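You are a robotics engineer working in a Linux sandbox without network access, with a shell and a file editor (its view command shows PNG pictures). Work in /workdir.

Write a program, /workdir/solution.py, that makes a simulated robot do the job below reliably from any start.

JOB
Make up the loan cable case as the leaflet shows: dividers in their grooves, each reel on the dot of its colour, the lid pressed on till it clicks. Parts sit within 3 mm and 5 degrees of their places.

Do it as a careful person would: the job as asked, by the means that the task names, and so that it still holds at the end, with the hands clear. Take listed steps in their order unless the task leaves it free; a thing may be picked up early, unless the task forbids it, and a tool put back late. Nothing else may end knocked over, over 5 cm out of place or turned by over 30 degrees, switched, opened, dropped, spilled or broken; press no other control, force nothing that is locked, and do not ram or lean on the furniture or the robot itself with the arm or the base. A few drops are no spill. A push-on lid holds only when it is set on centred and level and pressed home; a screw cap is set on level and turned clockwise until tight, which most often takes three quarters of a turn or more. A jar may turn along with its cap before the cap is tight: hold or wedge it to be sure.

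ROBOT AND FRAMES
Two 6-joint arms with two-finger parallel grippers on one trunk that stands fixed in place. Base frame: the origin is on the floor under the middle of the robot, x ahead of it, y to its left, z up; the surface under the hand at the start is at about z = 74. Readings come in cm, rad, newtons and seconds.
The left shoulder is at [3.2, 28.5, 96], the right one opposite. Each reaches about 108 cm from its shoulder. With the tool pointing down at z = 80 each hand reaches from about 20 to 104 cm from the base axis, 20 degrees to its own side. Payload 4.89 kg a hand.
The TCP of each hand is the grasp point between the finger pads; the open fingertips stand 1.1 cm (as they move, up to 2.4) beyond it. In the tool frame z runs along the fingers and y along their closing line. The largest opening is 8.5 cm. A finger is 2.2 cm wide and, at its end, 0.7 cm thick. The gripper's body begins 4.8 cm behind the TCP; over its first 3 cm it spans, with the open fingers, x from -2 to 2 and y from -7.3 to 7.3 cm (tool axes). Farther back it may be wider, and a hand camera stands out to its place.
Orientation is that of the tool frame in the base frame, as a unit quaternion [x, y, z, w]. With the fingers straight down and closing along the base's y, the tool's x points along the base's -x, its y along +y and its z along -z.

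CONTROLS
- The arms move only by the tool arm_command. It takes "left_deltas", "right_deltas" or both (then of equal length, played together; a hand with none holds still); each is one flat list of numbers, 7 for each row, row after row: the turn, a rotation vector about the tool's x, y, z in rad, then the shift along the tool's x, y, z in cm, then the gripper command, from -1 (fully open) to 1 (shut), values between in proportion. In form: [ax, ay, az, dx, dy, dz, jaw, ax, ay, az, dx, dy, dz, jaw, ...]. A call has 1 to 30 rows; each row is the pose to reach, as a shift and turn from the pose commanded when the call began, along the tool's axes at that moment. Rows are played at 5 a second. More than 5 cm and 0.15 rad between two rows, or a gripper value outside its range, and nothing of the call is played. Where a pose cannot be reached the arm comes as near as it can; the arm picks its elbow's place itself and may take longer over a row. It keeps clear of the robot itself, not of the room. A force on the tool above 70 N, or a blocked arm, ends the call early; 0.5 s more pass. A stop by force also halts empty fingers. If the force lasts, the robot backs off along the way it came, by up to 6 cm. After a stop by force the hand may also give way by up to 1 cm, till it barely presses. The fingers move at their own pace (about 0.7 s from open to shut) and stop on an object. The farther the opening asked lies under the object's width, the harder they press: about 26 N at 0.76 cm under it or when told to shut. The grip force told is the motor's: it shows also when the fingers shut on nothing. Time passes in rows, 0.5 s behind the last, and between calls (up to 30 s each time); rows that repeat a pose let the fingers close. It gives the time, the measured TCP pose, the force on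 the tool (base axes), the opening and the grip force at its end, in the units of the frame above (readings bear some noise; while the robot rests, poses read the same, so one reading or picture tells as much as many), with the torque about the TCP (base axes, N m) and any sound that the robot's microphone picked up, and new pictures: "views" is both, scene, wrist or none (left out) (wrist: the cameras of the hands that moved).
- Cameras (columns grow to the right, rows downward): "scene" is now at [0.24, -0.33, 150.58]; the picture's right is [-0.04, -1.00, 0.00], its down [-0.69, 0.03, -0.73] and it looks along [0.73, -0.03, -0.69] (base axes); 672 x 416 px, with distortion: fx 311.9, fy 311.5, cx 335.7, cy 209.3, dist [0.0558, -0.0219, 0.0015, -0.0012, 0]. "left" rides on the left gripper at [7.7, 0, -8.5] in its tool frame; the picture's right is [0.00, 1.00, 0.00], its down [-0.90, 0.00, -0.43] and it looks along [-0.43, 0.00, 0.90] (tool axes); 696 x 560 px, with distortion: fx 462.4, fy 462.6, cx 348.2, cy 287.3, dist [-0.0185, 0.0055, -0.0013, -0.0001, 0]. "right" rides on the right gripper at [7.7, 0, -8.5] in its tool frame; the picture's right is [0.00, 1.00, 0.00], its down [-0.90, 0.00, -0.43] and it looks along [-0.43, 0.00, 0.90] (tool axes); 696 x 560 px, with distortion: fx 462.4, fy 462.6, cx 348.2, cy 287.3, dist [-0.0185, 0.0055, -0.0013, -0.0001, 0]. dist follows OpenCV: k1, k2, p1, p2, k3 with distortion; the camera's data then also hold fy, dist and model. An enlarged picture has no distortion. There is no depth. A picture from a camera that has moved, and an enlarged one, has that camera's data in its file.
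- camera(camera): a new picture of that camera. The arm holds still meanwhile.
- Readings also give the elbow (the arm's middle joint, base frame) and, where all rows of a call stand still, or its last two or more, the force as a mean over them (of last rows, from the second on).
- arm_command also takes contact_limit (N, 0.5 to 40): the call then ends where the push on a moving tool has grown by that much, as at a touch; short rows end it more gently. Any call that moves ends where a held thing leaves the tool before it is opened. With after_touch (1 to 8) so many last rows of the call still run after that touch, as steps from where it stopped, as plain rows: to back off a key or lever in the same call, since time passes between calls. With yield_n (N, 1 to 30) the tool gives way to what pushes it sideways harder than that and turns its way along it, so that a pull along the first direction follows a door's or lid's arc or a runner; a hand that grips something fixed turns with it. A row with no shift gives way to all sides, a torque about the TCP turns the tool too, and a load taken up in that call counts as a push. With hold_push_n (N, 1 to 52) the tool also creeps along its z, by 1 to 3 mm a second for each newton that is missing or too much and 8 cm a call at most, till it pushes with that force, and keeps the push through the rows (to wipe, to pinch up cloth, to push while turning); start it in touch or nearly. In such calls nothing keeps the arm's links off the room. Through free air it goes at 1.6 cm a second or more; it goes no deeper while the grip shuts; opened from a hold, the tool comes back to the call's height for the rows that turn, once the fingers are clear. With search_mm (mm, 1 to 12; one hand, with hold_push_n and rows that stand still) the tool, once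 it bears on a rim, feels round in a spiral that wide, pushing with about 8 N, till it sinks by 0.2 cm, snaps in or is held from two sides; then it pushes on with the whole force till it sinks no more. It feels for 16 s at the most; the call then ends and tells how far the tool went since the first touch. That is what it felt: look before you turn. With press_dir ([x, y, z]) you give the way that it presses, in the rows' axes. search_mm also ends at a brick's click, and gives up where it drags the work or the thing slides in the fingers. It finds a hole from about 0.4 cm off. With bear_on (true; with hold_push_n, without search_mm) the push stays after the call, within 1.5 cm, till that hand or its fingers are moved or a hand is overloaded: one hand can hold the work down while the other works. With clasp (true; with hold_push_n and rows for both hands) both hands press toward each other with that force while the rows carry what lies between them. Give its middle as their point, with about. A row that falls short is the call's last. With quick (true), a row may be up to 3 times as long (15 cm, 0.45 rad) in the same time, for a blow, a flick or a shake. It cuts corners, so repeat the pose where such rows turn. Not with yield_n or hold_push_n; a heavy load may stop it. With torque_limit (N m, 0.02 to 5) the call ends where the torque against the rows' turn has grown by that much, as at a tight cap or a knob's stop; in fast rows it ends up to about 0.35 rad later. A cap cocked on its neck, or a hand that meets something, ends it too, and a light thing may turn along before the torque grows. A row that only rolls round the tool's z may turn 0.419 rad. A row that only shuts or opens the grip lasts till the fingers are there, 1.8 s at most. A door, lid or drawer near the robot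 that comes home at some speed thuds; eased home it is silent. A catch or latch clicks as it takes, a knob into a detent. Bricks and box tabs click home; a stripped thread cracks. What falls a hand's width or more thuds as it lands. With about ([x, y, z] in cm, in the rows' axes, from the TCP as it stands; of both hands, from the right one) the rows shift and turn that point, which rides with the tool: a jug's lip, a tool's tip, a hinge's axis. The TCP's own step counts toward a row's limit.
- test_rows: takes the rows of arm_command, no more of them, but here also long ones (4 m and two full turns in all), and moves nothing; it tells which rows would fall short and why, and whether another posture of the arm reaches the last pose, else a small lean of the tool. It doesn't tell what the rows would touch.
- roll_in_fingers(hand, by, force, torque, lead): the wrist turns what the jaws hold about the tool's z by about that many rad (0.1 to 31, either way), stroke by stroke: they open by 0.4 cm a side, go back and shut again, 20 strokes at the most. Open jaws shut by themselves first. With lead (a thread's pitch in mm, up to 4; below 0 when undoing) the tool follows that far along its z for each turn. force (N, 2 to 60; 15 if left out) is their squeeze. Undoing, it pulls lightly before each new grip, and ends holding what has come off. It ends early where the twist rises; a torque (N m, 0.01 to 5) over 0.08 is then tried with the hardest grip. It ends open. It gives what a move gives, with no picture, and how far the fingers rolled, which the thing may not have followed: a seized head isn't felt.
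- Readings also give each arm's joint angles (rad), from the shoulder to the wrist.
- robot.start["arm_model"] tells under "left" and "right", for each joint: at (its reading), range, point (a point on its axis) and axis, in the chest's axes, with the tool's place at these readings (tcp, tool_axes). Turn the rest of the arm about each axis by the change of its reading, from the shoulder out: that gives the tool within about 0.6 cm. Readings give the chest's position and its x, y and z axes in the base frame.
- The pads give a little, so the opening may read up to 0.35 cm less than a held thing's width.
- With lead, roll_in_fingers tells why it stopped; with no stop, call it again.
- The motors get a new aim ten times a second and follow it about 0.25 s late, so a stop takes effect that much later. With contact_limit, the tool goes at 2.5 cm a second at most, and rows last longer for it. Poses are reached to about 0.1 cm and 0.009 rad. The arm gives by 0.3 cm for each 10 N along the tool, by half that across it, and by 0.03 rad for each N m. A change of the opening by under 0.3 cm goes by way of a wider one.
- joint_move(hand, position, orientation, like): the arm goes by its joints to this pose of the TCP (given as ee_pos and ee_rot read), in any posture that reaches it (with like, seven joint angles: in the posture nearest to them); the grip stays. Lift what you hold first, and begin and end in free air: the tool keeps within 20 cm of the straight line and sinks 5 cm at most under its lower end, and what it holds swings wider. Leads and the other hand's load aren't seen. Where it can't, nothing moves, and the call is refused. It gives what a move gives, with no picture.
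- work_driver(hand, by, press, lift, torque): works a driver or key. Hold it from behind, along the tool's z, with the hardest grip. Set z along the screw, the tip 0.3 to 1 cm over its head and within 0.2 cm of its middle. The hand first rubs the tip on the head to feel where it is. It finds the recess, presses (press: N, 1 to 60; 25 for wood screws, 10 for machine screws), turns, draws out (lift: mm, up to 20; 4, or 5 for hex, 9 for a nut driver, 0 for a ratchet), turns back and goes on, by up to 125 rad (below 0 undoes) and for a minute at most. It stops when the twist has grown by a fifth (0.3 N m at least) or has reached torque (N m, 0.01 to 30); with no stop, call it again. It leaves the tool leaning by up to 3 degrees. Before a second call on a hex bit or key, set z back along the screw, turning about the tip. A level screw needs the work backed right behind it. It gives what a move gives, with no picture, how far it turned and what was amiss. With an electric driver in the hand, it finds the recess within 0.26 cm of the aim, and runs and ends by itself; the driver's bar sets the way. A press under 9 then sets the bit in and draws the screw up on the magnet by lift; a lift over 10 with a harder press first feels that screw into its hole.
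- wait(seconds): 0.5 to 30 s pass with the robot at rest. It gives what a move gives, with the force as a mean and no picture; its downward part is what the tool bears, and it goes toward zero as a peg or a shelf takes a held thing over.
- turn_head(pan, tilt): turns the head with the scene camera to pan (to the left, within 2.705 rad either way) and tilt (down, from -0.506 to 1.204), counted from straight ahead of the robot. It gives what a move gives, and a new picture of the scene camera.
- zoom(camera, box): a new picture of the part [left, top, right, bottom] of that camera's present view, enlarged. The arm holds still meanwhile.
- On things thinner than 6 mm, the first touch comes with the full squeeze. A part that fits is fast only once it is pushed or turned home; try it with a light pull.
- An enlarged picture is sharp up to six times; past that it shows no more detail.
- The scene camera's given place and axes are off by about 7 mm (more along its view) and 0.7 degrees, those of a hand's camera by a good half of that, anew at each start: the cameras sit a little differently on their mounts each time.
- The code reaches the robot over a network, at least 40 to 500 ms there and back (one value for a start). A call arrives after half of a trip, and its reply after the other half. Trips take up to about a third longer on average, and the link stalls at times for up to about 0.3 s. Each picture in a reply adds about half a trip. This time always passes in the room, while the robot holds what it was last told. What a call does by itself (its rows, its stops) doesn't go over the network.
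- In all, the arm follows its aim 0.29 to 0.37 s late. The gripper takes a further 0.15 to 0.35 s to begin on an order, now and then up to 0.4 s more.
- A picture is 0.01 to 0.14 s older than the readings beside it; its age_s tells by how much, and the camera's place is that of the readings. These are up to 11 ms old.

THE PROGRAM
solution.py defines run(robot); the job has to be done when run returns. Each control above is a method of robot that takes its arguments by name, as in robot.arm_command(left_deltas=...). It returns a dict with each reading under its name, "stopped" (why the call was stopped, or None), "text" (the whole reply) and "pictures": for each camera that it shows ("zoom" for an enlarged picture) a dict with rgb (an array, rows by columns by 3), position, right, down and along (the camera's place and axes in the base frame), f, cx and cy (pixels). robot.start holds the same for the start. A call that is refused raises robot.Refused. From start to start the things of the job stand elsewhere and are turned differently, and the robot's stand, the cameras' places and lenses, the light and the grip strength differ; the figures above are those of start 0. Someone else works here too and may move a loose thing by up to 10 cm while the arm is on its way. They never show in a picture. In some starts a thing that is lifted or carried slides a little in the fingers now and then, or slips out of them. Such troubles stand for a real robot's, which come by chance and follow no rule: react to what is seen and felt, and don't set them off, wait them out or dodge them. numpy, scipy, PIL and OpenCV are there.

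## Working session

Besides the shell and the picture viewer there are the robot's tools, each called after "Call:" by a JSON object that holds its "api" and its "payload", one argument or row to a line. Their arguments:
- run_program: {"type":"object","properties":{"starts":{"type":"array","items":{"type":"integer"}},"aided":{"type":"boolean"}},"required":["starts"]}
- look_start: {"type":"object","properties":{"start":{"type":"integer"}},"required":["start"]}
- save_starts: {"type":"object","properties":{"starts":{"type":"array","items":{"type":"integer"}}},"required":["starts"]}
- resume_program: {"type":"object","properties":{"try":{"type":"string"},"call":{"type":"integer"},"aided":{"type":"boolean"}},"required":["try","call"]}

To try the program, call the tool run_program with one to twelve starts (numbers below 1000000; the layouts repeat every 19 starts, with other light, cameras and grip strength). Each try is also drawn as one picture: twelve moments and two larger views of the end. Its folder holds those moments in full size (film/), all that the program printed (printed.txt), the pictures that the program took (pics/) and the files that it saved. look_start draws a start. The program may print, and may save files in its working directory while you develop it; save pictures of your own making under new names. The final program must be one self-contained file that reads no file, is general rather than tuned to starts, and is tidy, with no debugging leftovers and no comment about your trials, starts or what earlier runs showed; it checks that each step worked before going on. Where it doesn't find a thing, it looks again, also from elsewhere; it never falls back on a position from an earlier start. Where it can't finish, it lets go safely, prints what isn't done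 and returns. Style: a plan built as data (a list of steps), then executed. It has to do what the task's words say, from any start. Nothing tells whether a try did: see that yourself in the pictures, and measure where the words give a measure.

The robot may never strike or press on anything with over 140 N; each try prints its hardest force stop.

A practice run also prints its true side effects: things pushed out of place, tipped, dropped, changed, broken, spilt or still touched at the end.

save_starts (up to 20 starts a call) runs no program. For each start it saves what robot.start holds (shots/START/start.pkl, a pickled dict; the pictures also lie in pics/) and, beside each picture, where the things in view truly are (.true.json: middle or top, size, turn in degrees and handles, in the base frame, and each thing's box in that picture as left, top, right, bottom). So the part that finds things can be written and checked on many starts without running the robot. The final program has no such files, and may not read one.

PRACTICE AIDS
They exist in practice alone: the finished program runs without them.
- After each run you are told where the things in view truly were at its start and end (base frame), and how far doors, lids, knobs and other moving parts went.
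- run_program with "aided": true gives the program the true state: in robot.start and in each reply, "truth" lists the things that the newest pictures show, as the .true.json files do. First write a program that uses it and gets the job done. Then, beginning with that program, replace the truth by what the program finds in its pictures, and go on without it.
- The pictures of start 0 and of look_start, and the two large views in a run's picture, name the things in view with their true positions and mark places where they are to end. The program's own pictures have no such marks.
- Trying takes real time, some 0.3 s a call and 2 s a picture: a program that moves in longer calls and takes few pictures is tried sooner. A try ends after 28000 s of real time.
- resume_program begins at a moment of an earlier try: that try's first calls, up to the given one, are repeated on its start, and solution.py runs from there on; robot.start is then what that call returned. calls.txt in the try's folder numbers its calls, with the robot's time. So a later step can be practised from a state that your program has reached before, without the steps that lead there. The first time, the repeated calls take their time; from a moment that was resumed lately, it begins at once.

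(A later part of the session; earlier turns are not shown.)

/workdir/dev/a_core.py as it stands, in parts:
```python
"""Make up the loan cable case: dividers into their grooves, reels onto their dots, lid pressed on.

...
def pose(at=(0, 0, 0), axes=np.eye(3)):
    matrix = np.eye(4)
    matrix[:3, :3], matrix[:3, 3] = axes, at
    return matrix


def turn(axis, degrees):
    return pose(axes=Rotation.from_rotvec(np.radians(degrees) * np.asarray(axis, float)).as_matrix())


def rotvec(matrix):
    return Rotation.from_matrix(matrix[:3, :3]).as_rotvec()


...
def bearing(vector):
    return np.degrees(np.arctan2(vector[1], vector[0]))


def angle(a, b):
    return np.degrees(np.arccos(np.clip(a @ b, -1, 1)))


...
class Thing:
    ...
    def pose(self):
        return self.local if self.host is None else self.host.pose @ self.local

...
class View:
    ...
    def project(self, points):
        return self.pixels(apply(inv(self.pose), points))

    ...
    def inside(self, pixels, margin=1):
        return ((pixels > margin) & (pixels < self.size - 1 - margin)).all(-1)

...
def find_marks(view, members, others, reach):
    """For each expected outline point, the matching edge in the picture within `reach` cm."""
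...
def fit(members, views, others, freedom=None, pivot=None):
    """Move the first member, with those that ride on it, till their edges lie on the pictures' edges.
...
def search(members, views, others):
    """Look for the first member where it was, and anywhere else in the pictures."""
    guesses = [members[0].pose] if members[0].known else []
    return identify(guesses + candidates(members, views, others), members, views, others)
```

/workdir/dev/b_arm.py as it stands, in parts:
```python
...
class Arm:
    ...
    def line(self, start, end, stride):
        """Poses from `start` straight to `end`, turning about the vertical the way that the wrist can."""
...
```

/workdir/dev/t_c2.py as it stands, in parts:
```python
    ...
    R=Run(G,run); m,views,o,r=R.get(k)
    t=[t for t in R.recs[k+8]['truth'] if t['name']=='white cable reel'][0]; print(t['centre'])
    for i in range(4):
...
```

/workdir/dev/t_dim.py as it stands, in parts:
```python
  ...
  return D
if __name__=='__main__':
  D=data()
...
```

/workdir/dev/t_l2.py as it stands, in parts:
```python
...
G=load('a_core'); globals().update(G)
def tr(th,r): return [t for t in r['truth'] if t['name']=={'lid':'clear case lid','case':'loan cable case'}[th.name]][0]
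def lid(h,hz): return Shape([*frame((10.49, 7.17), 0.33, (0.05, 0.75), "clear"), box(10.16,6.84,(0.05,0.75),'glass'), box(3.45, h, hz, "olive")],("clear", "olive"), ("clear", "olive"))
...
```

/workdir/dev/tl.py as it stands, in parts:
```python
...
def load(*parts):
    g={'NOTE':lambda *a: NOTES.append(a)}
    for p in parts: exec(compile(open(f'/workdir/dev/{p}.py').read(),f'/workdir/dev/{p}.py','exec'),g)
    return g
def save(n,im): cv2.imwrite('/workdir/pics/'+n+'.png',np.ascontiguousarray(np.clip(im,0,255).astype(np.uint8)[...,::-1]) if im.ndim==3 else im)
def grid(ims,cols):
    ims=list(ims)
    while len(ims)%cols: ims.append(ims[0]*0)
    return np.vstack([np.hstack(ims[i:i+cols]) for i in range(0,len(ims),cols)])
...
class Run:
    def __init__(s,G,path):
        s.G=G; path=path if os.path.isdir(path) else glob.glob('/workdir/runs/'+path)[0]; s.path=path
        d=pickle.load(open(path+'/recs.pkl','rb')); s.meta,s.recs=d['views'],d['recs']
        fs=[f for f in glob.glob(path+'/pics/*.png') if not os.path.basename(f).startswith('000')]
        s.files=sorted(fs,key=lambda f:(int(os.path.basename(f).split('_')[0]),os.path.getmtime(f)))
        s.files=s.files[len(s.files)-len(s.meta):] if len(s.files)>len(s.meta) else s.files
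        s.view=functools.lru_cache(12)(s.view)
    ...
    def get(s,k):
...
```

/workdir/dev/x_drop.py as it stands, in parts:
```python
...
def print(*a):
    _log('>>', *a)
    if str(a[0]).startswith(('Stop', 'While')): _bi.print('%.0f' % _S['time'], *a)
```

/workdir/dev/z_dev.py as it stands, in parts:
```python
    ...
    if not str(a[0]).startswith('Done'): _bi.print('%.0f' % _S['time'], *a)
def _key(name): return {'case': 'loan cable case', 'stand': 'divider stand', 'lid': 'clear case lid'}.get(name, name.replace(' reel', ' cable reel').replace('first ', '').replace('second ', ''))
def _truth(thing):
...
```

View /workdir/pics/d.png

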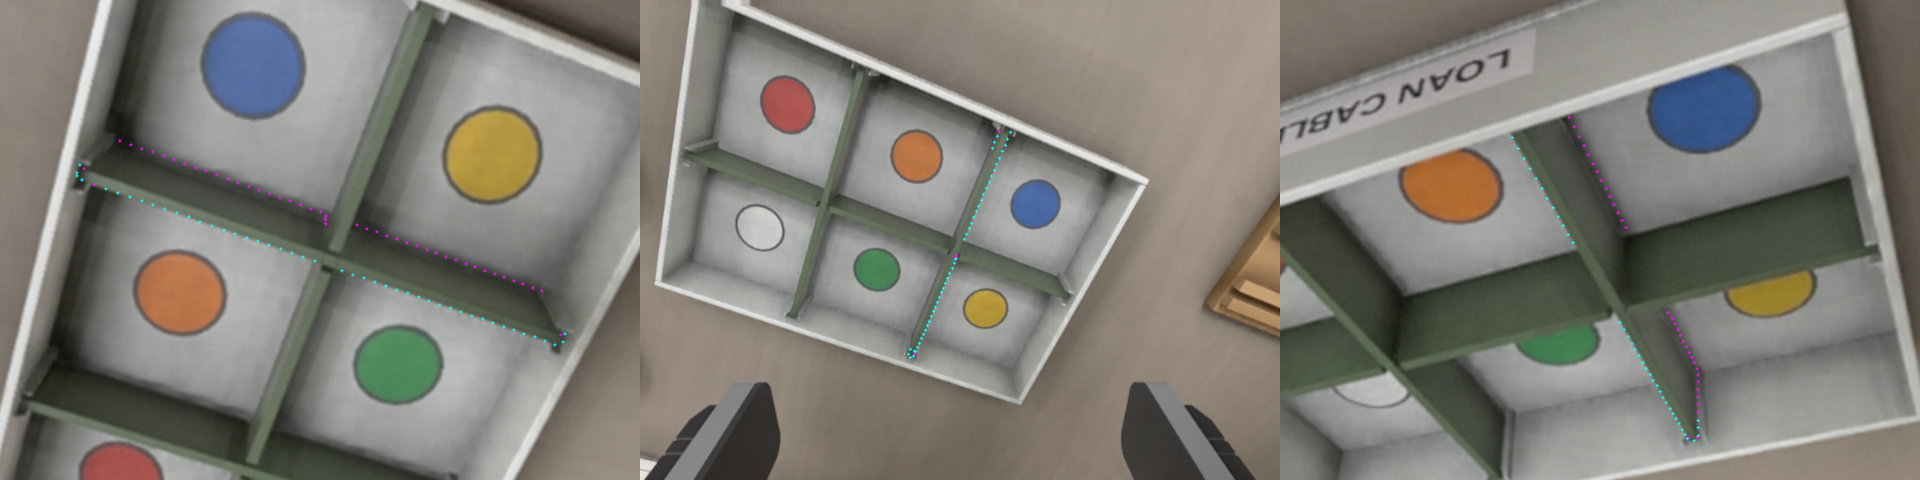

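```bash
cd /workdir/dev && cat > t_marks.py <<'E'
from tl import *
G=load('a_core'); globals().update(G)
R=Run(G,sys.argv[1]); m,views,o,r=R.get(int(sys.argv[2])); ims=[]
C=[t for t in o if t.name=='case'][0].pose
for it in range(2):
    E=inv(C)@m[0].pose; print(E[:3,3],np.degrees(rotvec(turn(Z,-round(bearing(E[:,0])/90)*90)@E)))
    for v in views[:3]:
        k=find_marks(v,m,o,.6); p=v.project(k.points); sc=3
        im=cv2.resize((255*np.clip(v.rgb*110/v.balance/255,0,1)**.75).astype(np.uint8),None,fx=sc,fy=sc,interpolation=cv2.INTER_CUBIC)
        for a,b,w in zip(p,k.pixels,k.weights):
            f=lambda q: tuple(np.round((q+.5)*sc-.5).astype(int))
            if w>.1: cv2.line(im,f(a),f(b),(255,255,0),1); cv2.circle(im,f(b),1,(255,0,0),-1)
            else: cv2.circle(im,f(a),1,(0,0,255),-1)
        ims.append(cv2.getRectSubPix(im,(600,450),tuple(map(float,v.project(m[0].middle)*sc))))
    print(fit(m,views,o))
save('d',grid(ims,3))
E
python t_marks.py 016_start37 133
```

```text
[-3.29  0.07  1.56] [-2.05 -2.8   0.14]
Fit(support=np.float64(0.6293613882510423), count=np.float64(144.75311929773972))
[-3.43 -0.02  1.77] [ 3.24  0.22 -0.28]
Fit(support=np.float64(0.627279762658632), count=np.float64(143.01978588616808))
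```

View /workdir/pics/d.png

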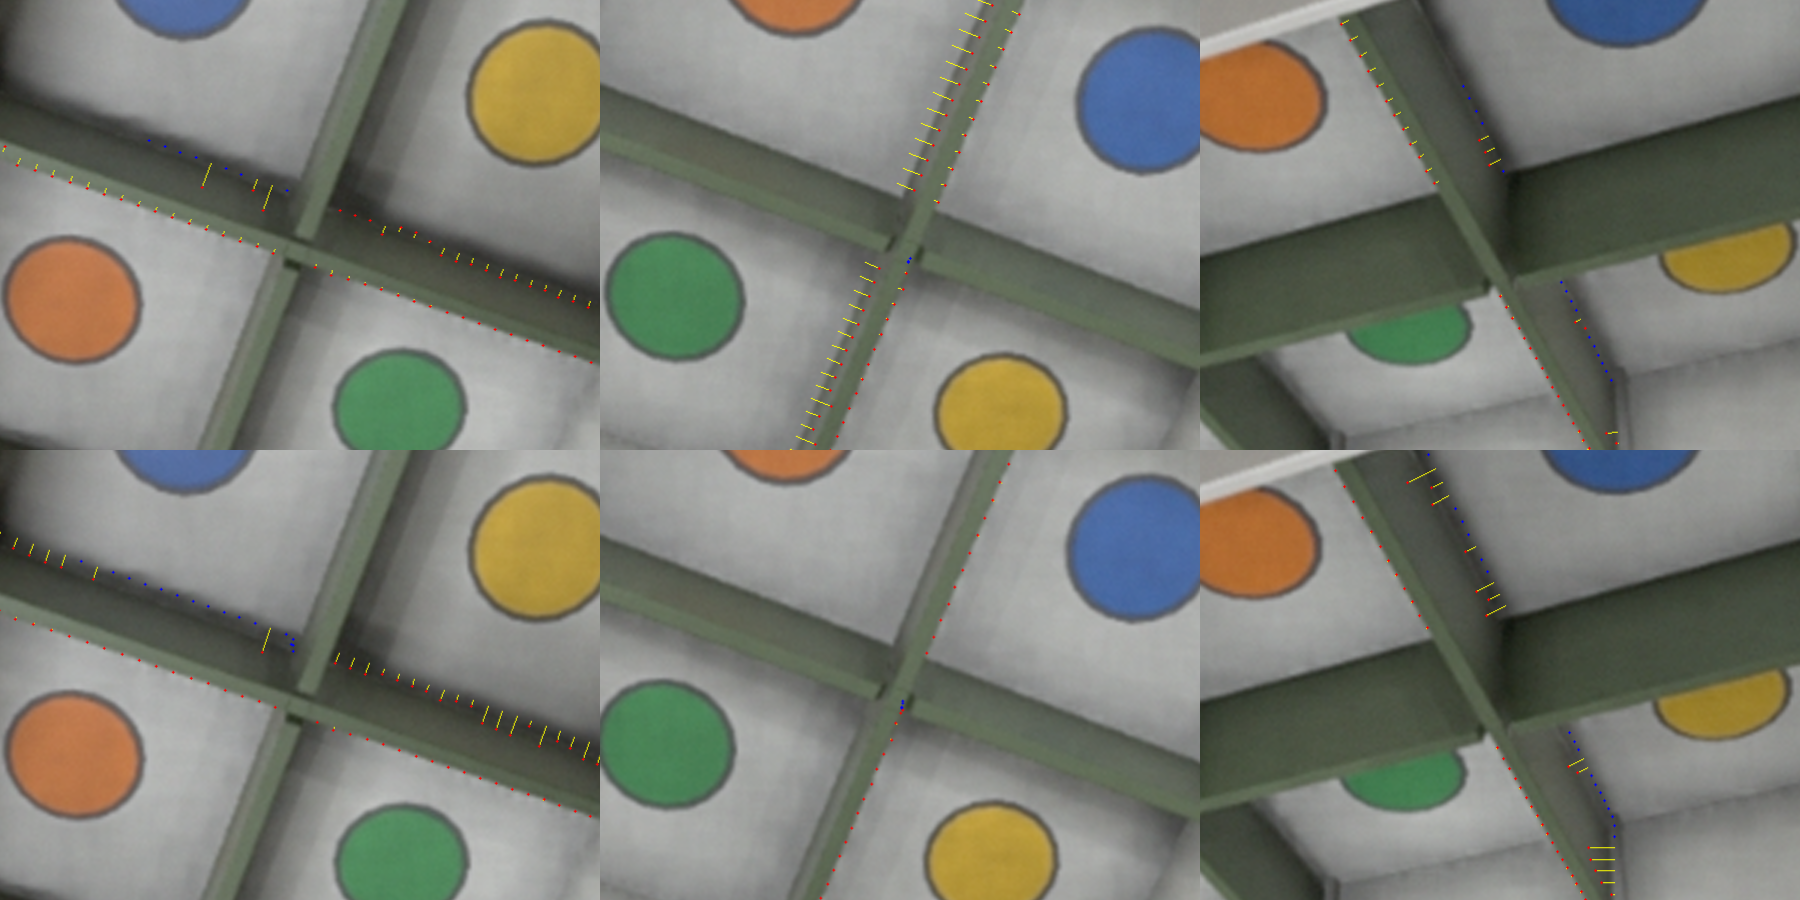

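```bash
cd /workdir/dev && nproc && cat > t_search.py <<'E'
# t_search.py GLOB... : replay the recorded searches of dropped parts (and a sample of the plain ones) against the truth
import os; os.environ['OMP_NUM_THREADS']=os.environ['OPENBLAS_NUM_THREADS']='1'
from tl import *
from multiprocessing import Pool
cv2.setNumThreads(1)
G=load('a_core','b_arm','c_job'); globals().update(G)
def key(name): return {'case':'loan cable case','stand':'divider stand','lid':'clear case lid'}.get(name,name.replace(' reel',' cable reel').replace('first ','').replace('second ',''))
def truth(r):
    m=r['members'][0]; ts=[t for t in r['truth'] if t['name']==key(m['name'])]
    if 'short' in m['name']:
        o=[o for o in r['others'] if 'short' in o['name']]
        if o and len(ts)>1: ts.remove(min(ts,key=lambda t: norm(o[0]['pose'][:3,3]-t['centre'])))
    return ts[0] if ts else None
def one(a):
    R=Run(G,a[0]); members,views,others,r=R.get(a[1]); t=truth(r); m=members[0]; t0=time.process_time()
    seen=sum(bool(v.inside(v.project(np.array(t['centre'])),20)) for v in views)
    ok=search(members,views,others)
    if ok and 'settle' in G: settle(members,views,others)
    e=norm(m.middle-t['centre']) if ok else -1; dt=angle(m.pose[:3,2],Z)-t['tilt'] if ok else 0
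    return a[0].split('/')[-1],a[1],m.name,seen,len(views),t['tilt'],bool(r['merit']),ok,e,dt,time.process_time()-t0
if __name__=='__main__':
    jobs=[]
    for d in sorted(sum([glob.glob('/workdir/runs/'+a) for a in sys.argv[1:]],[])):
        D=pickle.load(open(d+'/recs.pkl','rb')); n={}
        for k,r in enumerate(D['recs']):
            if r['kind']!='search' or r['members'][0]['upright'] or not (t:=truth(r)): continue
            odd=t['tilt']>3 or not r['merit'] or abs(t['centre'][1])<12
            tag=(t['name'],tuple(np.round(t['centre']))); n[tag]=n.get(tag,0)+1
            if odd and n[tag]<=4 or ('white' in t['name'] or 'lid' in t['name']) and k%2: jobs.append((d,k))
    with Pool(min(os.cpu_count(),12)) as p: res=p.map(one,jobs,1)
    bad=[x for x in res if (x[7] and (x[8]>.3 or abs(x[9])>7)) or (not x[7] and x[3]>1)]
    print(len(res),'searches,',len(bad),'bad, cpu %.1f'%np.mean([x[-1] for x in res]))
    for x in bad: print('%s#%d %s seen %d/%d tilt %d was %d now %d err %.2f dtilt %.0f'%x[:-1])
E
time python t_search.py '016_*' '015_start2[147]' '013_start[04]'
```

```text
2
118 searches, 26 bad, cpu 1.4
016_start31#61 long divider seen 3/3 tilt 90 was 1 now 1 err 0.52 dtilt -24
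016_start32#88 first short divider seen 3/3 tilt 5 was 1 now 1 err 0.05 dtilt 170
016_start34#62 long divider seen 3/3 tilt 90 was 1 now 1 err 0.19 dtilt -10
016_start34#83 long divider seen 3/3 tilt 90 was 1 now 1 err 0.19 dtilt -9
016_start34#91 long divider seen 3/3 tilt 90 was 1 now 1 err 0.07 dtilt -11
016_start34#96 long divider seen 3/3 tilt 90 was 1 now 1 err 0.09 dtilt -12
016_start34#103 long divider seen 3/3 tilt 90 was 1 now 1 err 0.07 dtilt -14
016_start34#108 long divider seen 3/3 tilt 90 was 1 now 1 err 0.09 dtilt -14
016_start35#148 white reel seen 2/2 tilt 30 was 0 now 0 err -1.00 dtilt 0
016_start35#151 white reel seen 3/3 tilt 30 was 0 now 0 err -1.00 dtilt 0
016_start35#152 white reel seen 3/3 tilt 30 was 0 now 0 err -1.00 dtilt 0
016_start35#157 white reel seen 3/3 tilt 30 was 1 now 0 err -1.00 dtilt 0
016_start35#171 white reel seen 3/3 tilt 30 was 1 now 1 err 25.89 dtilt 23
016_start35#185 white reel seen 0/1 tilt 30 was 1 now 1 err 28.32 dtilt 14
016_start35#193 white reel seen 3/3 tilt 30 was 0 now 0 err -1.00 dtilt 0
016_start35#217 white reel seen 0/2 tilt 30 was 1 now 1 err 26.87 dtilt 20
016_start35#233 white reel seen 3/3 tilt 30 was 1 now 1 err 25.44 dtilt 22
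016_start35#247 white reel seen 0/3 tilt 30 was 1 now 1 err 26.00 dtilt 24
016_start35#265 white reel seen 0/2 tilt 30 was 1 now 1 err 25.84 dtilt 20
016_start35#283 white reel seen 3/3 tilt 30 was 1 now 0 err -1.00 dtilt 0
016_start35#307 white reel seen 3/3 tilt 30 was 0 now 1 err 25.30 dtilt 9
016_start35#315 white reel seen 0/3 tilt 30 was 1 now 1 err 72.22 dtilt 112
016_start35#343 white reel seen 0/1 tilt 30 was 1 now 1 err 33.12 dtilt 17
016_start37#142 second short divider seen 3/3 tilt 0 was 0 now 0 err -1.00 dtilt 0
016_start37#147 second short divider seen 3/3 tilt 0 was 0 now 0 err -1.00 dtilt 0
016_start37#152 second short divider seen 3/3 tilt 0 was 0 now 0 err -1.00 dtilt 0
real	1m28.123s
user	2m48.740s
sys	0m3.655s
```

```bash
cd /workdir/dev && wc -l *.py && cat build.sh && cat a_core.py
```

```text
   728 a_core.py
   224 b_arm.py
    46 base.py
   583 c_job.py
    14 col.py
    32 col2.py
    32 e2.py
    68 e3.py
    94 e4.py
    27 e5.py
     5 ed.py
    18 final_err.py
    46 m1.py
    29 m2.py
     7 m3.py
    13 m4.py
    31 mk_resume.py
    10 mont.py
   458 old_a_core.py
    16 story.py
    15 sumry.py
    10 t_a.py
    16 t_at.py
     9 t_c.py
     7 t_c2.py
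    28 t_cal.py
    20 t_d.py
    51 t_dim.py
    26 t_g.py
    18 t_g2.py
    18 t_l2.py
    18 t_lid.py
     8 t_m.py
    16 t_marg.py
    16 t_marks.py
    10 t_mask.py
    18 t_r.py
    15 t_reel.py
    31 t_s.py
    33 t_search.py
    15 t_spin.py
     7 t_w.py
    15 t_w2.py
    27 t_wall.py
    17 t_wall2.py
    18 t_z.py
    95 tl.py
    31 vis0.py
    30 x_drop.py
    14 x_resume.py
    79 z_dev.py
  3212 total
#!/bin/bash
# build.sh dev [extra]  |  build.sh final
cd /workdir/dev
if [ "$1" = final ]; then cat a_core.py b_arm.py c_job.py | grep -v '# DEV$' > ../solution.py
else cat a_core.py b_arm.py c_job.py z_dev.py $2 > ../solution.py; fi
python -c "import ast;ast.parse(open('/workdir/solution.py').read())" && wc -l ../solution.py
"""Make up the loan cable case: dividers into their grooves, reels onto their dots, lid pressed on.

Lengths are in cm, angles in degrees unless they are rotation vectors, poses are 4x4 matrices.
Every thing is modelled by boxes and cylinders. It is found by trying many poses against the
colours in the hand cameras' pictures, and then measured by fitting the model's edges to them.
"""
from collections import namedtuple
from functools import cache, cached_property
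from itertools import islice, product

import cv2
import numpy as np
from numpy.linalg import inv, norm
from scipy.ndimage import gaussian_filter1d
from scipy.spatial.distance import cdist
from scipy.spatial.transform import Rotation

# ---------------------------------------------------------------- poses

X, Y, Z = np.eye(3)


def pose(at=(0, 0, 0), axes=np.eye(3)):
    matrix = np.eye(4)
    matrix[:3, :3], matrix[:3, 3] = axes, at
    return matrix


def turn(axis, degrees):
    return pose(axes=Rotation.from_rotvec(np.radians(degrees) * np.asarray(axis, float)).as_matrix())


def rotvec(matrix):
    return Rotation.from_matrix(matrix[:3, :3]).as_rotvec()


def nudge(steps):
    """The pose, or poses, of a shift (first three numbers) and a rotation vector (last three)."""
    matrices = np.tile(np.eye(4), steps.shape[:-1] + (1, 1))
    matrices[..., :3, :3], matrices[..., :3, 3] = Rotation.from_rotvec(steps[..., 3:]).as_matrix(), steps[..., :3]
    return matrices


def moved(matrix, by):
    return pose(by) @ matrix


def apply(matrix, points):
    return points @ matrix[:3, :3].T + matrix[:3, 3]


def unit(vectors):
    return vectors / np.maximum(norm(vectors, axis=-1, keepdims=True), 1e-9)


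def wrap(degrees):
    return (degrees + 180) % 360 - 180


def bearing(vector):
    return np.degrees(np.arctan2(vector[1], vector[0]))


def angle(a, b):
    return np.degrees(np.arccos(np.clip(a @ b, -1, 1)))


def gap(a, b):
    """Distance and angle between two poses."""
    return norm(a[:3, 3] - b[:3, 3]), np.degrees(norm(rotvec(inv(a) @ b)))


def close(a, b, distance, degrees):
    return all(np.less_equal(gap(a, b), (distance, degrees)))


# ---------------------------------------------------------------- shapes

TABLE, NEAR_EDGE = 74.0, 58.0
CASE_HALF, CASE_HEIGHT, WALL, FLOOR, PITCH = np.array([10.11, 6.8]), 3.6, 0.26, 0.4, 6.66
DIVIDER_HEIGHT, DIVIDER_THICKNESS, LONG, SHORT = 2.6, 0.3, 19.5, 12.9
REEL_RADIUS, REEL_BODY, REEL_HEIGHT, HUB_RADIUS = 2.88, 1.7, 2.9, 0.8
LID_TOP, LID_SEAT, HANDLE_HALF = 0.95, 2.9, (3.5, 0.6)
DOTS = {"white": (1, 1), "green": (0, 1), "yellow": (-1, 1), "red": (1, -1), "orange": (0, -1), "blue": (-1, -1)}
SAME, REVERSED = np.eye(4), turn(Z, 180)

Piece = namedtuple("Piece", "round centre half paint")
Patches = namedtuple("Patches", "points normals areas paints")


def box(x, y, z, paint):
    """A box; each extent is a (from, to) pair or a half width about zero."""
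    spans = np.array([sorted(s) if np.ndim(s) else (-s, s) for s in (x, y, z)], float)
    return Piece(False, spans.mean(1), np.diff(spans)[:, 0] / 2, paint)


def disc(radius, z, paint, at=(0, 0)):
    return Piece(True, np.array([*at, np.mean(z)]), np.array([radius, radius, (z[1] - z[0]) / 2]), paint)


class Shape:
    """A rigid set of painted boxes and upright cylinders.

    `hues` are the paints by which it is found, `traced` those whose outlines are measured,
    and `twins` the turns after which it looks nearly the same.
    """

    def __init__(self, pieces, hues=(), traced=(), twins=(SAME,)):
        self.pieces, self.hues, self.traced, self.twins = pieces, hues, traced, twins
        self.round, self.centre, self.half, self.paint = map(np.array, zip(*pieces))
        self.low, self.high = (self.centre - self.half).min(0), (self.centre + self.half).max(0)
        self.middle, self.radius = (self.low + self.high) / 2, norm(self.high - self.low) / 2
        self.corners = np.array(list(product(*zip(self.low, self.high))))

    def cast(self, origin, rays):
        """Depth and paint of the first piece along each ray."""
        start, rays = origin - self.centre, np.where(abs(rays) < 1e-9, 1e-9, rays)
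        enter, leave = -np.inf, np.inf
        for k in range(3):
            middle, reach = -start[:, k] / rays[:, k, None], self.half[:, k] / abs(rays[:, k, None])
            enter, leave = np.maximum(enter, middle - reach), np.minimum(leave, middle + reach)
        if self.round.any():
            flat, start, radius = rays[:, :2], start[self.round, :2], self.half[self.round, 0]
            a = (flat ** 2).sum(1, keepdims=True)
            middle = -flat @ start.T / a
            square = middle ** 2 - ((start ** 2).sum(1) - radius ** 2) / a
            reach = np.where(square > 0, np.sqrt(abs(square)), -1)
            enter[:, self.round] = np.maximum(enter[:, self.round], middle - reach)
            leave[:, self.round] = np.minimum(leave[:, self.round], middle + reach)
        enter[(enter > leave) | (enter < 0)] = np.inf
        return enter.min(1), self.paint[enter.argmin(1)]

    def distances(self, points):
        """Distance of each point from each piece; below zero inside it."""
        offset = points[:, None] - self.centre
        excess = abs(offset) - self.half
        excess[:, self.round, 0] = norm(offset[:, self.round, :2], axis=2) - self.half[self.round, 0]
        excess[:, self.round, 1] = -np.inf
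        return norm(np.maximum(excess, 0), axis=2) + np.minimum(excess.max(2), 0)

    def wires(self, spacing, paints):
        """Points along the edges of the pieces with these paints, with their tangents and paints."""
        found = []
        for piece in (piece for piece in self.pieces if piece.paint in paints):
            levels = (1,) if piece.half[2] < 0.03 else (-1, 1)
            if piece.round:
                count = max(20, int(2 * np.pi * piece.half[0] / spacing))
                for level, a in product(levels, np.linspace(0, 2 * np.pi, count, endpoint=False)):
                    found.append((piece.centre + piece.half * (np.cos(a), np.sin(a), level),
                                  (-np.sin(a), np.cos(a), 0), piece.paint))
                continue
            for along in range(len(levels) + 1):
                count = int(np.ceil(2 * piece.half[along] / spacing))
                spots = [(-1, 1), (-1, 1), levels]
                spots[along] = (np.arange(count) + 0.5) * 2 / count - 1
                found += [(piece.centre + piece.half * s, np.eye(3)[along], piece.paint) for s in product(*spots)]
        return tuple(map(np.array, zip(*found)))

    @cached_property
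    def edges(self):
        return self.wires(0.3 if self.radius > 5 else 0.2, self.traced)

    @cached_property
    def skin(self):
        """Points that stand for the shape when it is tested against others."""
        return self.wires(0.4, self.paint)[0]

    @cached_property
    def patches(self):
        """Small patches of the surface in the shape's hues."""
        points = np.random.default_rng(0).uniform(self.low - 0.1, self.high + 0.1, (40000, 3))
        points = points[abs(self.distances(points).min(1) - 0.05) < 0.05]
        paints = self.paint[self.distances(points).argmin(1)]
        area = np.prod(self.high - self.low + 0.2) / 40000 / 0.1
        found = []
        for paint in self.hues:
            some = points[paints == paint][:max(12, 140 // len(self.hues))]
            slopes = [self.distances(some + d).min(1) - self.distances(some - d).min(1) for d in np.eye(3) * 1e-3]
            found.append((some, unit(np.transpose(slopes)),
                          np.full(len(some), area * (paints == paint).sum() / len(some)), np.full(len(some), paint)))
        return Patches(*map(np.concatenate, zip(*found)))


def frame(half, width, z, paint):
    """Four bars round a rectangle."""
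    return ([box((s * half[0], s * (half[0] - width)), half[1], z, paint) for s in (-1, 1)]
            + [box(half[0] - width, (s * half[1], s * (half[1] - width)), z, paint) for s in (-1, 1)])


def cell(colour):
    return np.array(DOTS[colour]) * (PITCH, PITCH / 2)


def case_shape():
    pieces = frame(CASE_HALF, WALL, (0, CASE_HEIGHT - 0.01), "wall")
    pieces += frame(CASE_HALF, WALL, (CASE_HEIGHT - 0.01, CASE_HEIGHT), "rim")
    pieces.append(box(*(CASE_HALF - WALL), (0, FLOOR), "grey"))
    for end, side in product((-1, 1), (-1, 1)):
        rib, depth = side * np.array([0.19, 0.4]), end * (CASE_HALF - WALL - [[0], [0.32]])
        pieces.append(box(depth[:, 0], rib, (FLOOR, 3), "wall"))
        pieces += [box(rib + x, depth[:, 1], (FLOOR, 3), "wall") for x in (-PITCH / 2, PITCH / 2)]
    for colour in DOTS:
        pieces += [disc(1.34, (FLOOR, FLOOR + 0.02), "outline", cell(colour)),
                   disc(1.2, (FLOOR, FLOOR + 0.03), colour, cell(colour))]
    return Shape(pieces, ("grey", *DOTS), ("rim", "outline"), (SAME, REVERSED))


def divider_shape(length, notches, notched_edge):
    """A plate along x with z up and its origin in the middle, notched from the top (1) or bottom (-1)."""
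    cuts = [-length / 2, *(x + s * 0.22 for x in notches for s in (-1, 1)), length / 2]
    y, z = DIVIDER_THICKNESS / 2, DIVIDER_HEIGHT / 2
    pieces = [box(span, y, z, "olive") for span in zip(cuts[::2], cuts[1::2])]
    pieces += [box((x - 0.22, x + 0.22), y, (0, -notched_edge * z), "olive") for x in notches]
    return Shape(pieces, ("olive",), ("olive",), (SAME, turn(X, 180)))


def reel_shape(colour):
    """A coil round a hub, with both plugs on top pointing along -x."""
    pieces = [disc(REEL_RADIUS, (0, 0.25), "dark"), disc(2.8, (0.25, 0.55), "dark"), disc(2.85, (0.55, 1.34), colour),
              disc(2.11, (1.33, 1.34), colour), disc(2.11, (0.55, 1.35), "dark"),
              disc(HUB_RADIUS, (1.35, REEL_HEIGHT), "dark"), box((1.2, 2.4), 1.6, (1.35, 1.55), "vague")]
    for y in ((0.91, 1.97), (-0.94, -1.81)):
        pieces += [box((-0.38, 1.2), y, (1.58, 1.67), colour), box((-1.2, -0.38), y, (1.58, 1.65), "metal")]
    return Shape(pieces, (colour, "dark"), (colour,), [turn(Z, spin) for spin in range(0, 360, 15)])


CASE = case_shape()
LONG_DIVIDER = divider_shape(LONG, (-PITCH / 2, PITCH / 2), 1)
SHORT_DIVIDER = divider_shape(SHORT, (0,), -1)
LID = Shape([*frame((10.49, 7.17), 0.33, (0.05, 0.75), "clear"), box(10.16, 6.84, (0.05, 0.75), "glass"),
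             box(3.45, 0.65, (1.15, 2.5), "olive")], ("clear", "olive"), ("clear", "olive"))
STAND = Shape([box(6, 6, (0, 1.2), "wood")]
              + [box(6, (y + s * 0.25, y + s * 0.9), (1.2, 2), "wood") for y in (-4.5, 0, 4.5) for s in (-1, 1)],
              ("wood",), ("wood",), [turn(Z, spin) for spin in range(0, 360, 90)])


def tip_length(opening):
    """How far the fingertips stand beyond the TCP."""
    return float(np.interp(opening, (0, 2, 3, 4.3, 6.4, 7.5, 8.5), (2.4, 2.38, 2.32, 2.2, 1.8, 1.5, 1.1)))


@cache
def hand_shape(opening):
    tip, inner = tip_length(opening), opening / 2
    pieces = [box(3.8, 4.4, (-16, -7), "vague"), disc(5.5, (-30, -16), "vague"),
              box((3.8, 10), 2.5, (-12, -8.8), "vague")]
    for s in (-1, 1):
        pieces += [box(1.1, (s * inner, s * (inner + 0.7)), (tip - 3.8, tip), "vague"),
                   box(1.1, (s * (inner + 0.7), s * (inner + 1.3)), (tip - 3.8, tip - 1.3), "vague"),
                   box(1.6, (s * (inner + 0.1), s * (inner + 2.4)), (tip - 6, tip - 3.8), "vague"),
                   box(2, (s * 0.6, s * (inner / 3 + 5.9)), (-9, tip - 6), "vague")]
    return Shape(pieces)


class Thing:
    """A shape and where it is believed to be. A thing with a host rides with that host."""

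    def __init__(self, name, shape, at=None, upright=False):
        self.name, self.shape, self.local, self.upright, self.host = name, shape, at, upright, None

    @property
    def pose(self):
        return self.local if self.host is None else self.host.pose @ self.local

    @pose.setter
    def pose(self, matrix):
        self.local = matrix if self.host is None else inv(self.host.pose) @ matrix

    @property
    def known(self):
        return self.local is not None and (self.host is None or self.host.known)

    @property
    def middle(self):
        return apply(self.pose, self.shape.middle)

    def ride(self, host):
        matrix, self.host = self.pose, host
        self.pose = matrix

    def at(self, matrix):
        """The same thing, imagined at another pose."""
        return Thing(self.name, self.shape, matrix)

    def heights(self):
        return apply(self.pose, self.shape.skin)[:, 2]


def clearance(movers, obstacles, limit=1.0):
    """The least distance between two groups of things, if it is under the limit."""
    least = limit
    for a, b in product(movers, obstacles):
        if norm(a.middle - b.middle) < a.shape.radius + b.shape.radius + limit:
            for p, q in ((a, b), (b, a)):
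                points = apply(inv(q.pose) @ p.pose, p.shape.skin)
                points = points[((points > q.shape.low - least) & (points < q.shape.high + least)).all(1)]
                least = q.shape.distances(points).min(initial=least)
    return least


# ---------------------------------------------------------------- pictures

TABLE_TINT = np.array([1.105, 1.0, 0.89])
# paint: windows of hue (degrees), saturation and brightness, from the logarithms of the colour ratios
PALETTE = {
    "red": ((-20, 24), (0.4, 9), (-1.8, 9)),
    "orange": ((32, 69), (0.72, 9), (-0.75, 9)),
    "yellow": ((72, 94), (0.8, 9), (-1.2, 9)),
    "green": ((130, 170), (0.5, 9), (-1.8, 9)),
    "blue": ((205, 262), (0.33, 9), (-1.8, 9)),
    "olive": ((80, 140), (0.16, 0.8), (-1.9, 0.6)),
    "wood": ((36, 72), (0.33, 1.3), (-2.2, 0.9)),
    "white": (None, (-9, 0.11), (0.25, 9)),
    "grey": (None, (-9, 0.1), (-0.7, 9)),
    "clear": (None, (-9, 0.1), (0, 9)),
    "dark": (None, (-9, 0.35), (-9, -0.25)),
}
# paints that tell less than others, since much else looks like them
< truncated lines 378-510 >
...()) + 3.1, 0.5)
    spots = pixels[:, None] + normals[:, None] * steps[:, None]
    beside = normals[:, None, ::-1] * (1, -1)

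    def profile(image, rows):
        maps = [(spots[rows] + k * beside[rows]).astype(np.float32) for k in (-1, 0, 1)]
        return sum(cv2.remap(image, m, None, cv2.INTER_LINEAR, borderMode=cv2.BORDER_REPLICATE) for m in maps) / 3

    slope = gaussian_filter1d(profile(view.rgb, slice(None)) / view.balance, 1.4, axis=1, order=1) * 2
    strength = np.zeros(slope.shape[:2])
    for paint in set(paints):
        rows = paints == paint
        if paint in CONTRAST:
            strength[rows] = np.maximum(-CONTRAST[paint] * slope[rows].mean(2), 0)
        else:
            drop = -gaussian_filter1d(profile(view.mask(paint), rows), 4, axis=1, order=1) * 10
            strength[rows] = norm(slope[rows], axis=2) * np.clip(2 * drop - 0.4, 0, 1)
    peak = (strength >= np.roll(strength, 1, 1)) & (strength > np.roll(strength, -1, 1))
    score = np.sqrt(strength) * peak * np.maximum(1 - (steps / span[:, None]) ** 2, 0)
    rows, best = np.arange(len(points)), np.clip(score.argmax(1), 1, len(steps) - 2)
    before, top, after = (strength[rows, best + k] for k in (-1, 0, 1))
    offset = steps[best] + 0.25 * np.clip((after - before) / np.maximum(2 * top - before - after, 1e-6), -1, 1)
    weights = np.clip(top / 0.025 - 0.3, 0, 1) * (score[rows, best] > 0)
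    return Marks(points, pixels + normals * offset[:, None], normals, weights)


def misfit(view, marks, change, camera):
    """How far each mark lies from its outline point, in pixels, once that has moved by `change`."""
    return ((view.pixels(apply(inv(camera) @ change, marks.points)) - marks.pixels) * marks.normals).sum(1)


def solve(residuals, weights, prior, freedom, scale):
    """Robust least squares for a small step; `prior` and `freedom` say where it is expected."""
    step = np.zeros(len(freedom))
    base = residuals(step)
    jacobian = np.column_stack([(residuals(d) - base) / 1e-4 for d in np.eye(len(step)) * 1e-4])
    for _ in range(8):
        # Neighbouring edge points share their errors, so each counts as a fraction of a reading.
        trust = 0.25 * weights / (1 + ((base + jacobian @ step) / scale) ** 2) ** 2
        normal = jacobian.T @ (jacobian * trust[:, None]) + np.diag(freedom ** -2.0)
        step = np.linalg.solve(normal, prior / freedom ** 2 - jacobian.T @ (trust * base))
    return step


def spread(shift, degrees, upright=False):
    """Expected errors of a pose along and about its own axes. An upright thing neither rises nor leans."""
    return np.repeat([shift, np.radians(degrees)], 3) * ((1, 1, 1e-5, 1e-5, 1e-5, 1) if upright else 1)


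def fit(members, views, others, freedom=None, pivot=None):
    """Move the first member, with those that ride on it, till their edges lie on the pictures' edges.

    `freedom` tells how far it may be off along and about the axes of `pivot`, by default its own.
    """
    thing, start = members[0], members[0].pose
    freedom = spread(0.6, 6, thing.upright) if freedom is None else freedom
    pivot, total = start if pivot is None else pivot, np.zeros(6)
    for reach in (0.6, 0.35, 0.2, 0.12):
        marks, back = [find_marks(view, members, others, reach) for view in views], start @ inv(thing.pose)
        weights = np.concatenate([m.weights for m in marks])
        if weights.sum() < 8:
            return Fit(0, 0)

        def residuals(step):
            change = pivot @ nudge(total + step) @ inv(pivot) @ back
            return np.concatenate([misfit(view, m, change, view.pose) for view, m in zip(views, marks)])

        step = solve(residuals, weights, -total, freedom, 1 + 14 * reach)
        left, total = abs(residuals(step)), total + step
        thing.pose = pivot @ nudge(total) @ inv(pivot) @ start
    slack = 0.13 if thing.upright else 0.09
    allowed = [slack * view.focal[0] / norm(m.points - view.pose[:3, 3], axis=1) for view, m in zip(views, marks)]
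    agreeing = weights @ (left < np.maximum(1.5, np.concatenate(allowed)))
    return Fit(agreeing / len(weights), agreeing)


def calibrate(views, mount, case):
    """Find how a camera really sits on its hand, from views of the case out of several directions."""
    start, freedom = mount, np.r_[spread(0.5, 0.8), spread(3, 10, upright=True)]
    for reach in (0.9, 0.7, 0.4, 0.2, 0.12, 0.12):
        marks, now = [find_marks(view, [case], [], reach) for view in views], case.pose
        weights = np.concatenate([m.weights for m in marks])

        def residuals(step):
            seat, change = mount @ nudge(step[:6]), now @ nudge(step[6:]) @ inv(now)
            return np.concatenate([misfit(view, m, change, view.carrier @ seat) for view, m in zip(views, marks)])

        back = inv(mount) @ start
        step = solve(residuals, weights, np.r_[back[:3, 3], rotvec(back), np.zeros(6)], freedom, 1 + 14 * reach)
        agreeing = weights * (abs(residuals(step)) < 1.5)
        mount, case.pose = mount @ nudge(step[:6]), now @ nudge(step[6:])
        for view in views:
            view.pose = view.carrier @ mount
    shares = np.split(agreeing, np.cumsum([len(m.weights) for m in marks])[:-1])
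    return mount, min(share.sum() / max(len(share), 1) for share in shares)


# ---------------------------------------------------------------- finding by colour

RANDOM = np.random.default_rng(0)
COARSE = 3


def likeness(members, views, others):
    """How well the pixels that the members should cover match their paints: the share, and their area in cm²."""
    matched = covered = 0.0
    corners = np.vstack([apply(member.pose, member.shape.corners) for member in members])
    for view in views:
        outline = view.project(corners)
        low, high = np.clip([outline.min(0), outline.max(0)], 0, view.size - 1).astype(int)
        step = int(np.sqrt(np.prod(high - low) / (500 * members[0].shape.radius))) + 1
        pixels = lattice(low, high, step).reshape(-1, 2)
        depth, paints, index = view.cast(pixels, members + others)
        for paint in {hue for member in members for hue in member.shape.hues}:
            mine = (paints == paint) & (index < len(members))
            areas = (step * depth[mine] / view.focal[0]) ** 2 * FAINT.get(paint, 1)
            mask = view.mask(SHADED.get(paint, paint) if members[0].host else paint)
            matched += areas @ mask[pixels[mine, 1], pixels[mine, 0]]
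            covered += areas.sum()
    return matched / max(covered, 1), covered


def likely_twins(members, views, others):
    """Of the poses in which the first member looks nearly the same, the best match and its best distinct rival."""
    thing, start = members[0], members[0].pose

    def share(twin):
        thing.pose = twin
        return likeness(members, views, others)[0]

    best, *rest = sorted(start @ np.array(thing.shape.twins), key=share, reverse=True)
    thing.pose = start
    return [best] + [twin for twin in rest if gap(best, twin)[1] > 60][:1]


def group_patches(members):
    """The members' patches in the frame of the first one, without those that riders cover."""
    found, placed = [], [members[0].at(SAME)] + [rider.at(rider.local) for rider in members[1:]]
    for member in placed:
        points, normals, areas, paints = member.shape.patches
        keep = (normals @ member.pose[2, :3] > -0.5) | (not members[0].upright)
        for other in (other for other in placed if other is not member):
            keep &= other.shape.distances(apply(inv(other.pose) @ member.pose, points)).min(1) > 0.1
        found.append((apply(member.pose, points[keep]), normals[keep] @ member.pose[:3, :3].T,
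                      areas[keep] * [FAINT.get(paint, 1) for paint in paints[keep]], paints[keep]))
    return Patches(*map(np.concatenate, zip(*found)))


class Evidence:
    """What a view says for and against each paint, on a coarse grid, given the things already known."""

    def __init__(self, view, paints, others):
        grid = lattice((1, 1), view.size, COARSE)
        self.view, self.grid = view, grid
        self.depth, known, _ = (a.reshape(grid.shape[:2]) for a in view.cast(grid.reshape(-1, 2), others))
        gains = [cv2.blur(2 * view.mask(paint) - 1, (COARSE, COARSE))[1::COARSE, 1::COARSE] for paint in paints]
        explained = [cv2.dilate(np.uint8(np.isin(known, PALE if paint in PALE else paint)), np.ones((3, 3)))
                     for paint in paints]
        self.gains = np.where(explained, np.minimum(gains, 0), gains)
        span = int(8 * view.focal[0] / (view.pose[2, 3] - TABLE) / COARSE)
        for gain in (gain for gain, paint in zip(self.gains, paints) if paint in ("white", "clear", "dark")):
            # A broad pale or dark area is paper or floor, not a part.
            gain[(cv2.blur(np.maximum(gain, 0), (span, span)) > 0.5) & (gain > 0)] = 0

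    def score(self, poses, patches, kinds):
        poses = inv(self.view.pose) @ poses
        turns = poses[:, :3, :3].transpose(0, 2, 1)
        points = patches.points @ turns + poses[:, None, :3, 3]
        facing = -np.einsum("ijk,ijk->ij", patches.normals @ turns, points)
        pixels, depth = self.view.pixels(points), np.maximum(points[..., 2], 3)
        u, v = np.moveaxis(np.clip(pixels / COARSE, 0, np.array(self.depth.shape[::-1]) - 1).astype(int), -1, 0)
        seen = self.view.inside(pixels) & (facing > 0) & (depth < self.depth[v, u] + 0.3)
        scale = (self.view.pose[2, 3] - TABLE) ** 2
        return (self.gains[kinds, v, u] * seen * facing / depth ** 3) @ patches.areas * scale


def first_guesses(evidence, patches, kinds, thing):
    """Poses that each put some patch behind some pixel of that patch's paint."""
    guesses = []
    for e in evidence:
        fringes = [(gain > 0.5) & (cv2.erode(gain, np.ones((7, 7))) < 0) for gain in e.gains]
        usable = np.any(fringes, (1, 2))[kinds] & ~np.isin(patches.paints, ("grey", "clear", "dark"))
        if not usable.any():
            continue
        chosen = RANDOM.choice(np.flatnonzero(usable), 1500 if thing.upright else 3000)
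        pixels = np.zeros((len(chosen), 2))
        for kind in set(kinds[chosen]):
            pixels[kinds[chosen] == kind] = RANDOM.choice(e.grid[fringes[kind]], (kinds[chosen] == kind).sum())
        tumbled, raised = (RANDOM.random((2, len(chosen))) < 0.5) & (not thing.upright)
        angles = RANDOM.uniform(-180, 180, (len(chosen), 3)) * np.where(tumbled[:, None], (1, 0.08, 1), (1, 0, 0))
        poses = np.tile(SAME, (len(chosen), 1, 1))
        poses[:, :3, :3] = Rotation.from_euler("ZYX", angles, degrees=True).as_matrix()
        offsets = np.einsum("ijk,ik->ij", poses[:, :3, :3], patches.points[chosen])
        lowest = (poses[:, 2, :3] @ thing.shape.corners.T).min(1)
        heights = TABLE + offsets[:, 2] - lowest + raised * RANDOM.uniform(-0.5, 4, len(chosen))
        poses[:, :3, 3] = e.view.at_height(pixels, heights) - offsets
        guesses.append(poses)
    return np.concatenate(guesses) if guesses else np.zeros((0, 4, 4))


def fittest(poses, scores, count):
    """The best of these poses, no more than half of them from any one place."""
    chosen = []
    for i in np.argsort(-scores)[:800]:
        if len(chosen) < count and 2 * (norm(poses[chosen, :2, 3] - poses[i, :2, 3], axis=1) < 6).sum() < count:
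            chosen.append(i)
    return poses[chosen]


def candidates(members, views, others):
    """The few poses of the first member that best explain the pictures' colours, by climbing from many guesses."""
    thing, patches = members[0], group_patches(members)
    paints, kinds = np.unique(patches.paints, return_inverse=True)
    evidence = [Evidence(view, paints, others) for view in views]

    def score(poses):
        ahead, _, height = (poses[:, :3, :3] @ thing.shape.middle + poses[:, :3, 3] - (NEAR_EDGE, 0, TABLE)).T
        chunks = np.array_split(poses, len(poses) // 300 + 1)
        total = np.concatenate([sum(e.score(chunk, patches, kinds) for e in evidence) for chunk in chunks])
        return np.where((ahead > 0) & (height > -0.3) & (height < 8), total * (1 - 0.04 * height), -np.inf)

    poses = first_guesses(evidence, patches, kinds, thing)
    if not len(poses):
        return []
    scores, centre = score(poses), pose(thing.shape.middle)
    for keep, size in zip(np.geomspace(72, 8, 16).astype(int), np.geomspace(1, 0.15, 16)):
        poses = fittest(poses, scores, keep)
        steps = RANDOM.normal(size=(len(poses), 30, 6)) * (RANDOM.random((len(poses), 30, 6)) < 0.6)
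        steps[:, 0] = 0
        extent = thing.shape.high - thing.shape.low
        levers = np.sqrt(extent @ extent - extent ** 2) / 2
        steps *= size * spread(1, np.degrees(1), thing.upright) / np.r_[1, 1, 1, levers]
        brood = poses[:, None] @ centre @ nudge(steps.reshape(-1, 6)).reshape(-1, 30, 4, 4) @ inv(centre)
        marks = score(brood.reshape(-1, 4, 4)).reshape(-1, 30)
        poses, scores = brood[np.arange(len(brood)), marks.argmax(1)], marks.max(1)
    found = []
    for i in np.argsort(-scores):
        if scores[i] > max(0.5 * scores.max(), 0) and not any(close(poses[i], other, 0.7, 12) for other in found):
            found.append(poses[i])
    return found


def measure(members, views, others, freedom=None, pivot=None):
    """Fit the first member to the pictures near where it is believed to be. Gives its merit, 0 if it is not there."""
    thing, start = members[0], members[0].pose
    support, count = fit(members, views, others, freedom, pivot)
    share, area = likeness(members, views, others)
    NOTE("measure", thing, support, count, share, area)  # DEV
    if count > 40 and support > 0.55 and support + share > 1.3:
        return area * share * support ** 2
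    thing.pose = start
    return 0


def best_of(guesses, members, views, others, freedom=None, pivot=None):
    """Measure the first member near each guess and keep the best. Tells whether one was good."""
    thing, start, found = members[0], members[0].local, []
    for thing.pose in guesses:
        found.append((measure(members, views, others, freedom, pivot), thing.local))
    merit, best = max(found, key=lambda pair: pair[0], default=(0, None))
    thing.local = best if merit else start
    return merit > 0


def identify(guesses, members, views, others):
    """The same, for guesses that may have taken the thing for one of its twins."""
    thing, start, twins = members[0], members[0].local, []
    for thing.pose in guesses:
        if fit(members, views, others).support > 0.3:
            twins += likely_twins(members, views, others)
    thing.local = start
    return best_of(twins, members, views, others)


def search(members, views, others):
    """Look for the first member where it was, and anywhere else in the pictures."""
    guesses = [members[0].pose] if members[0].known else []
    return identify(guesses + candidates(members, views, others), members, views, others)
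```

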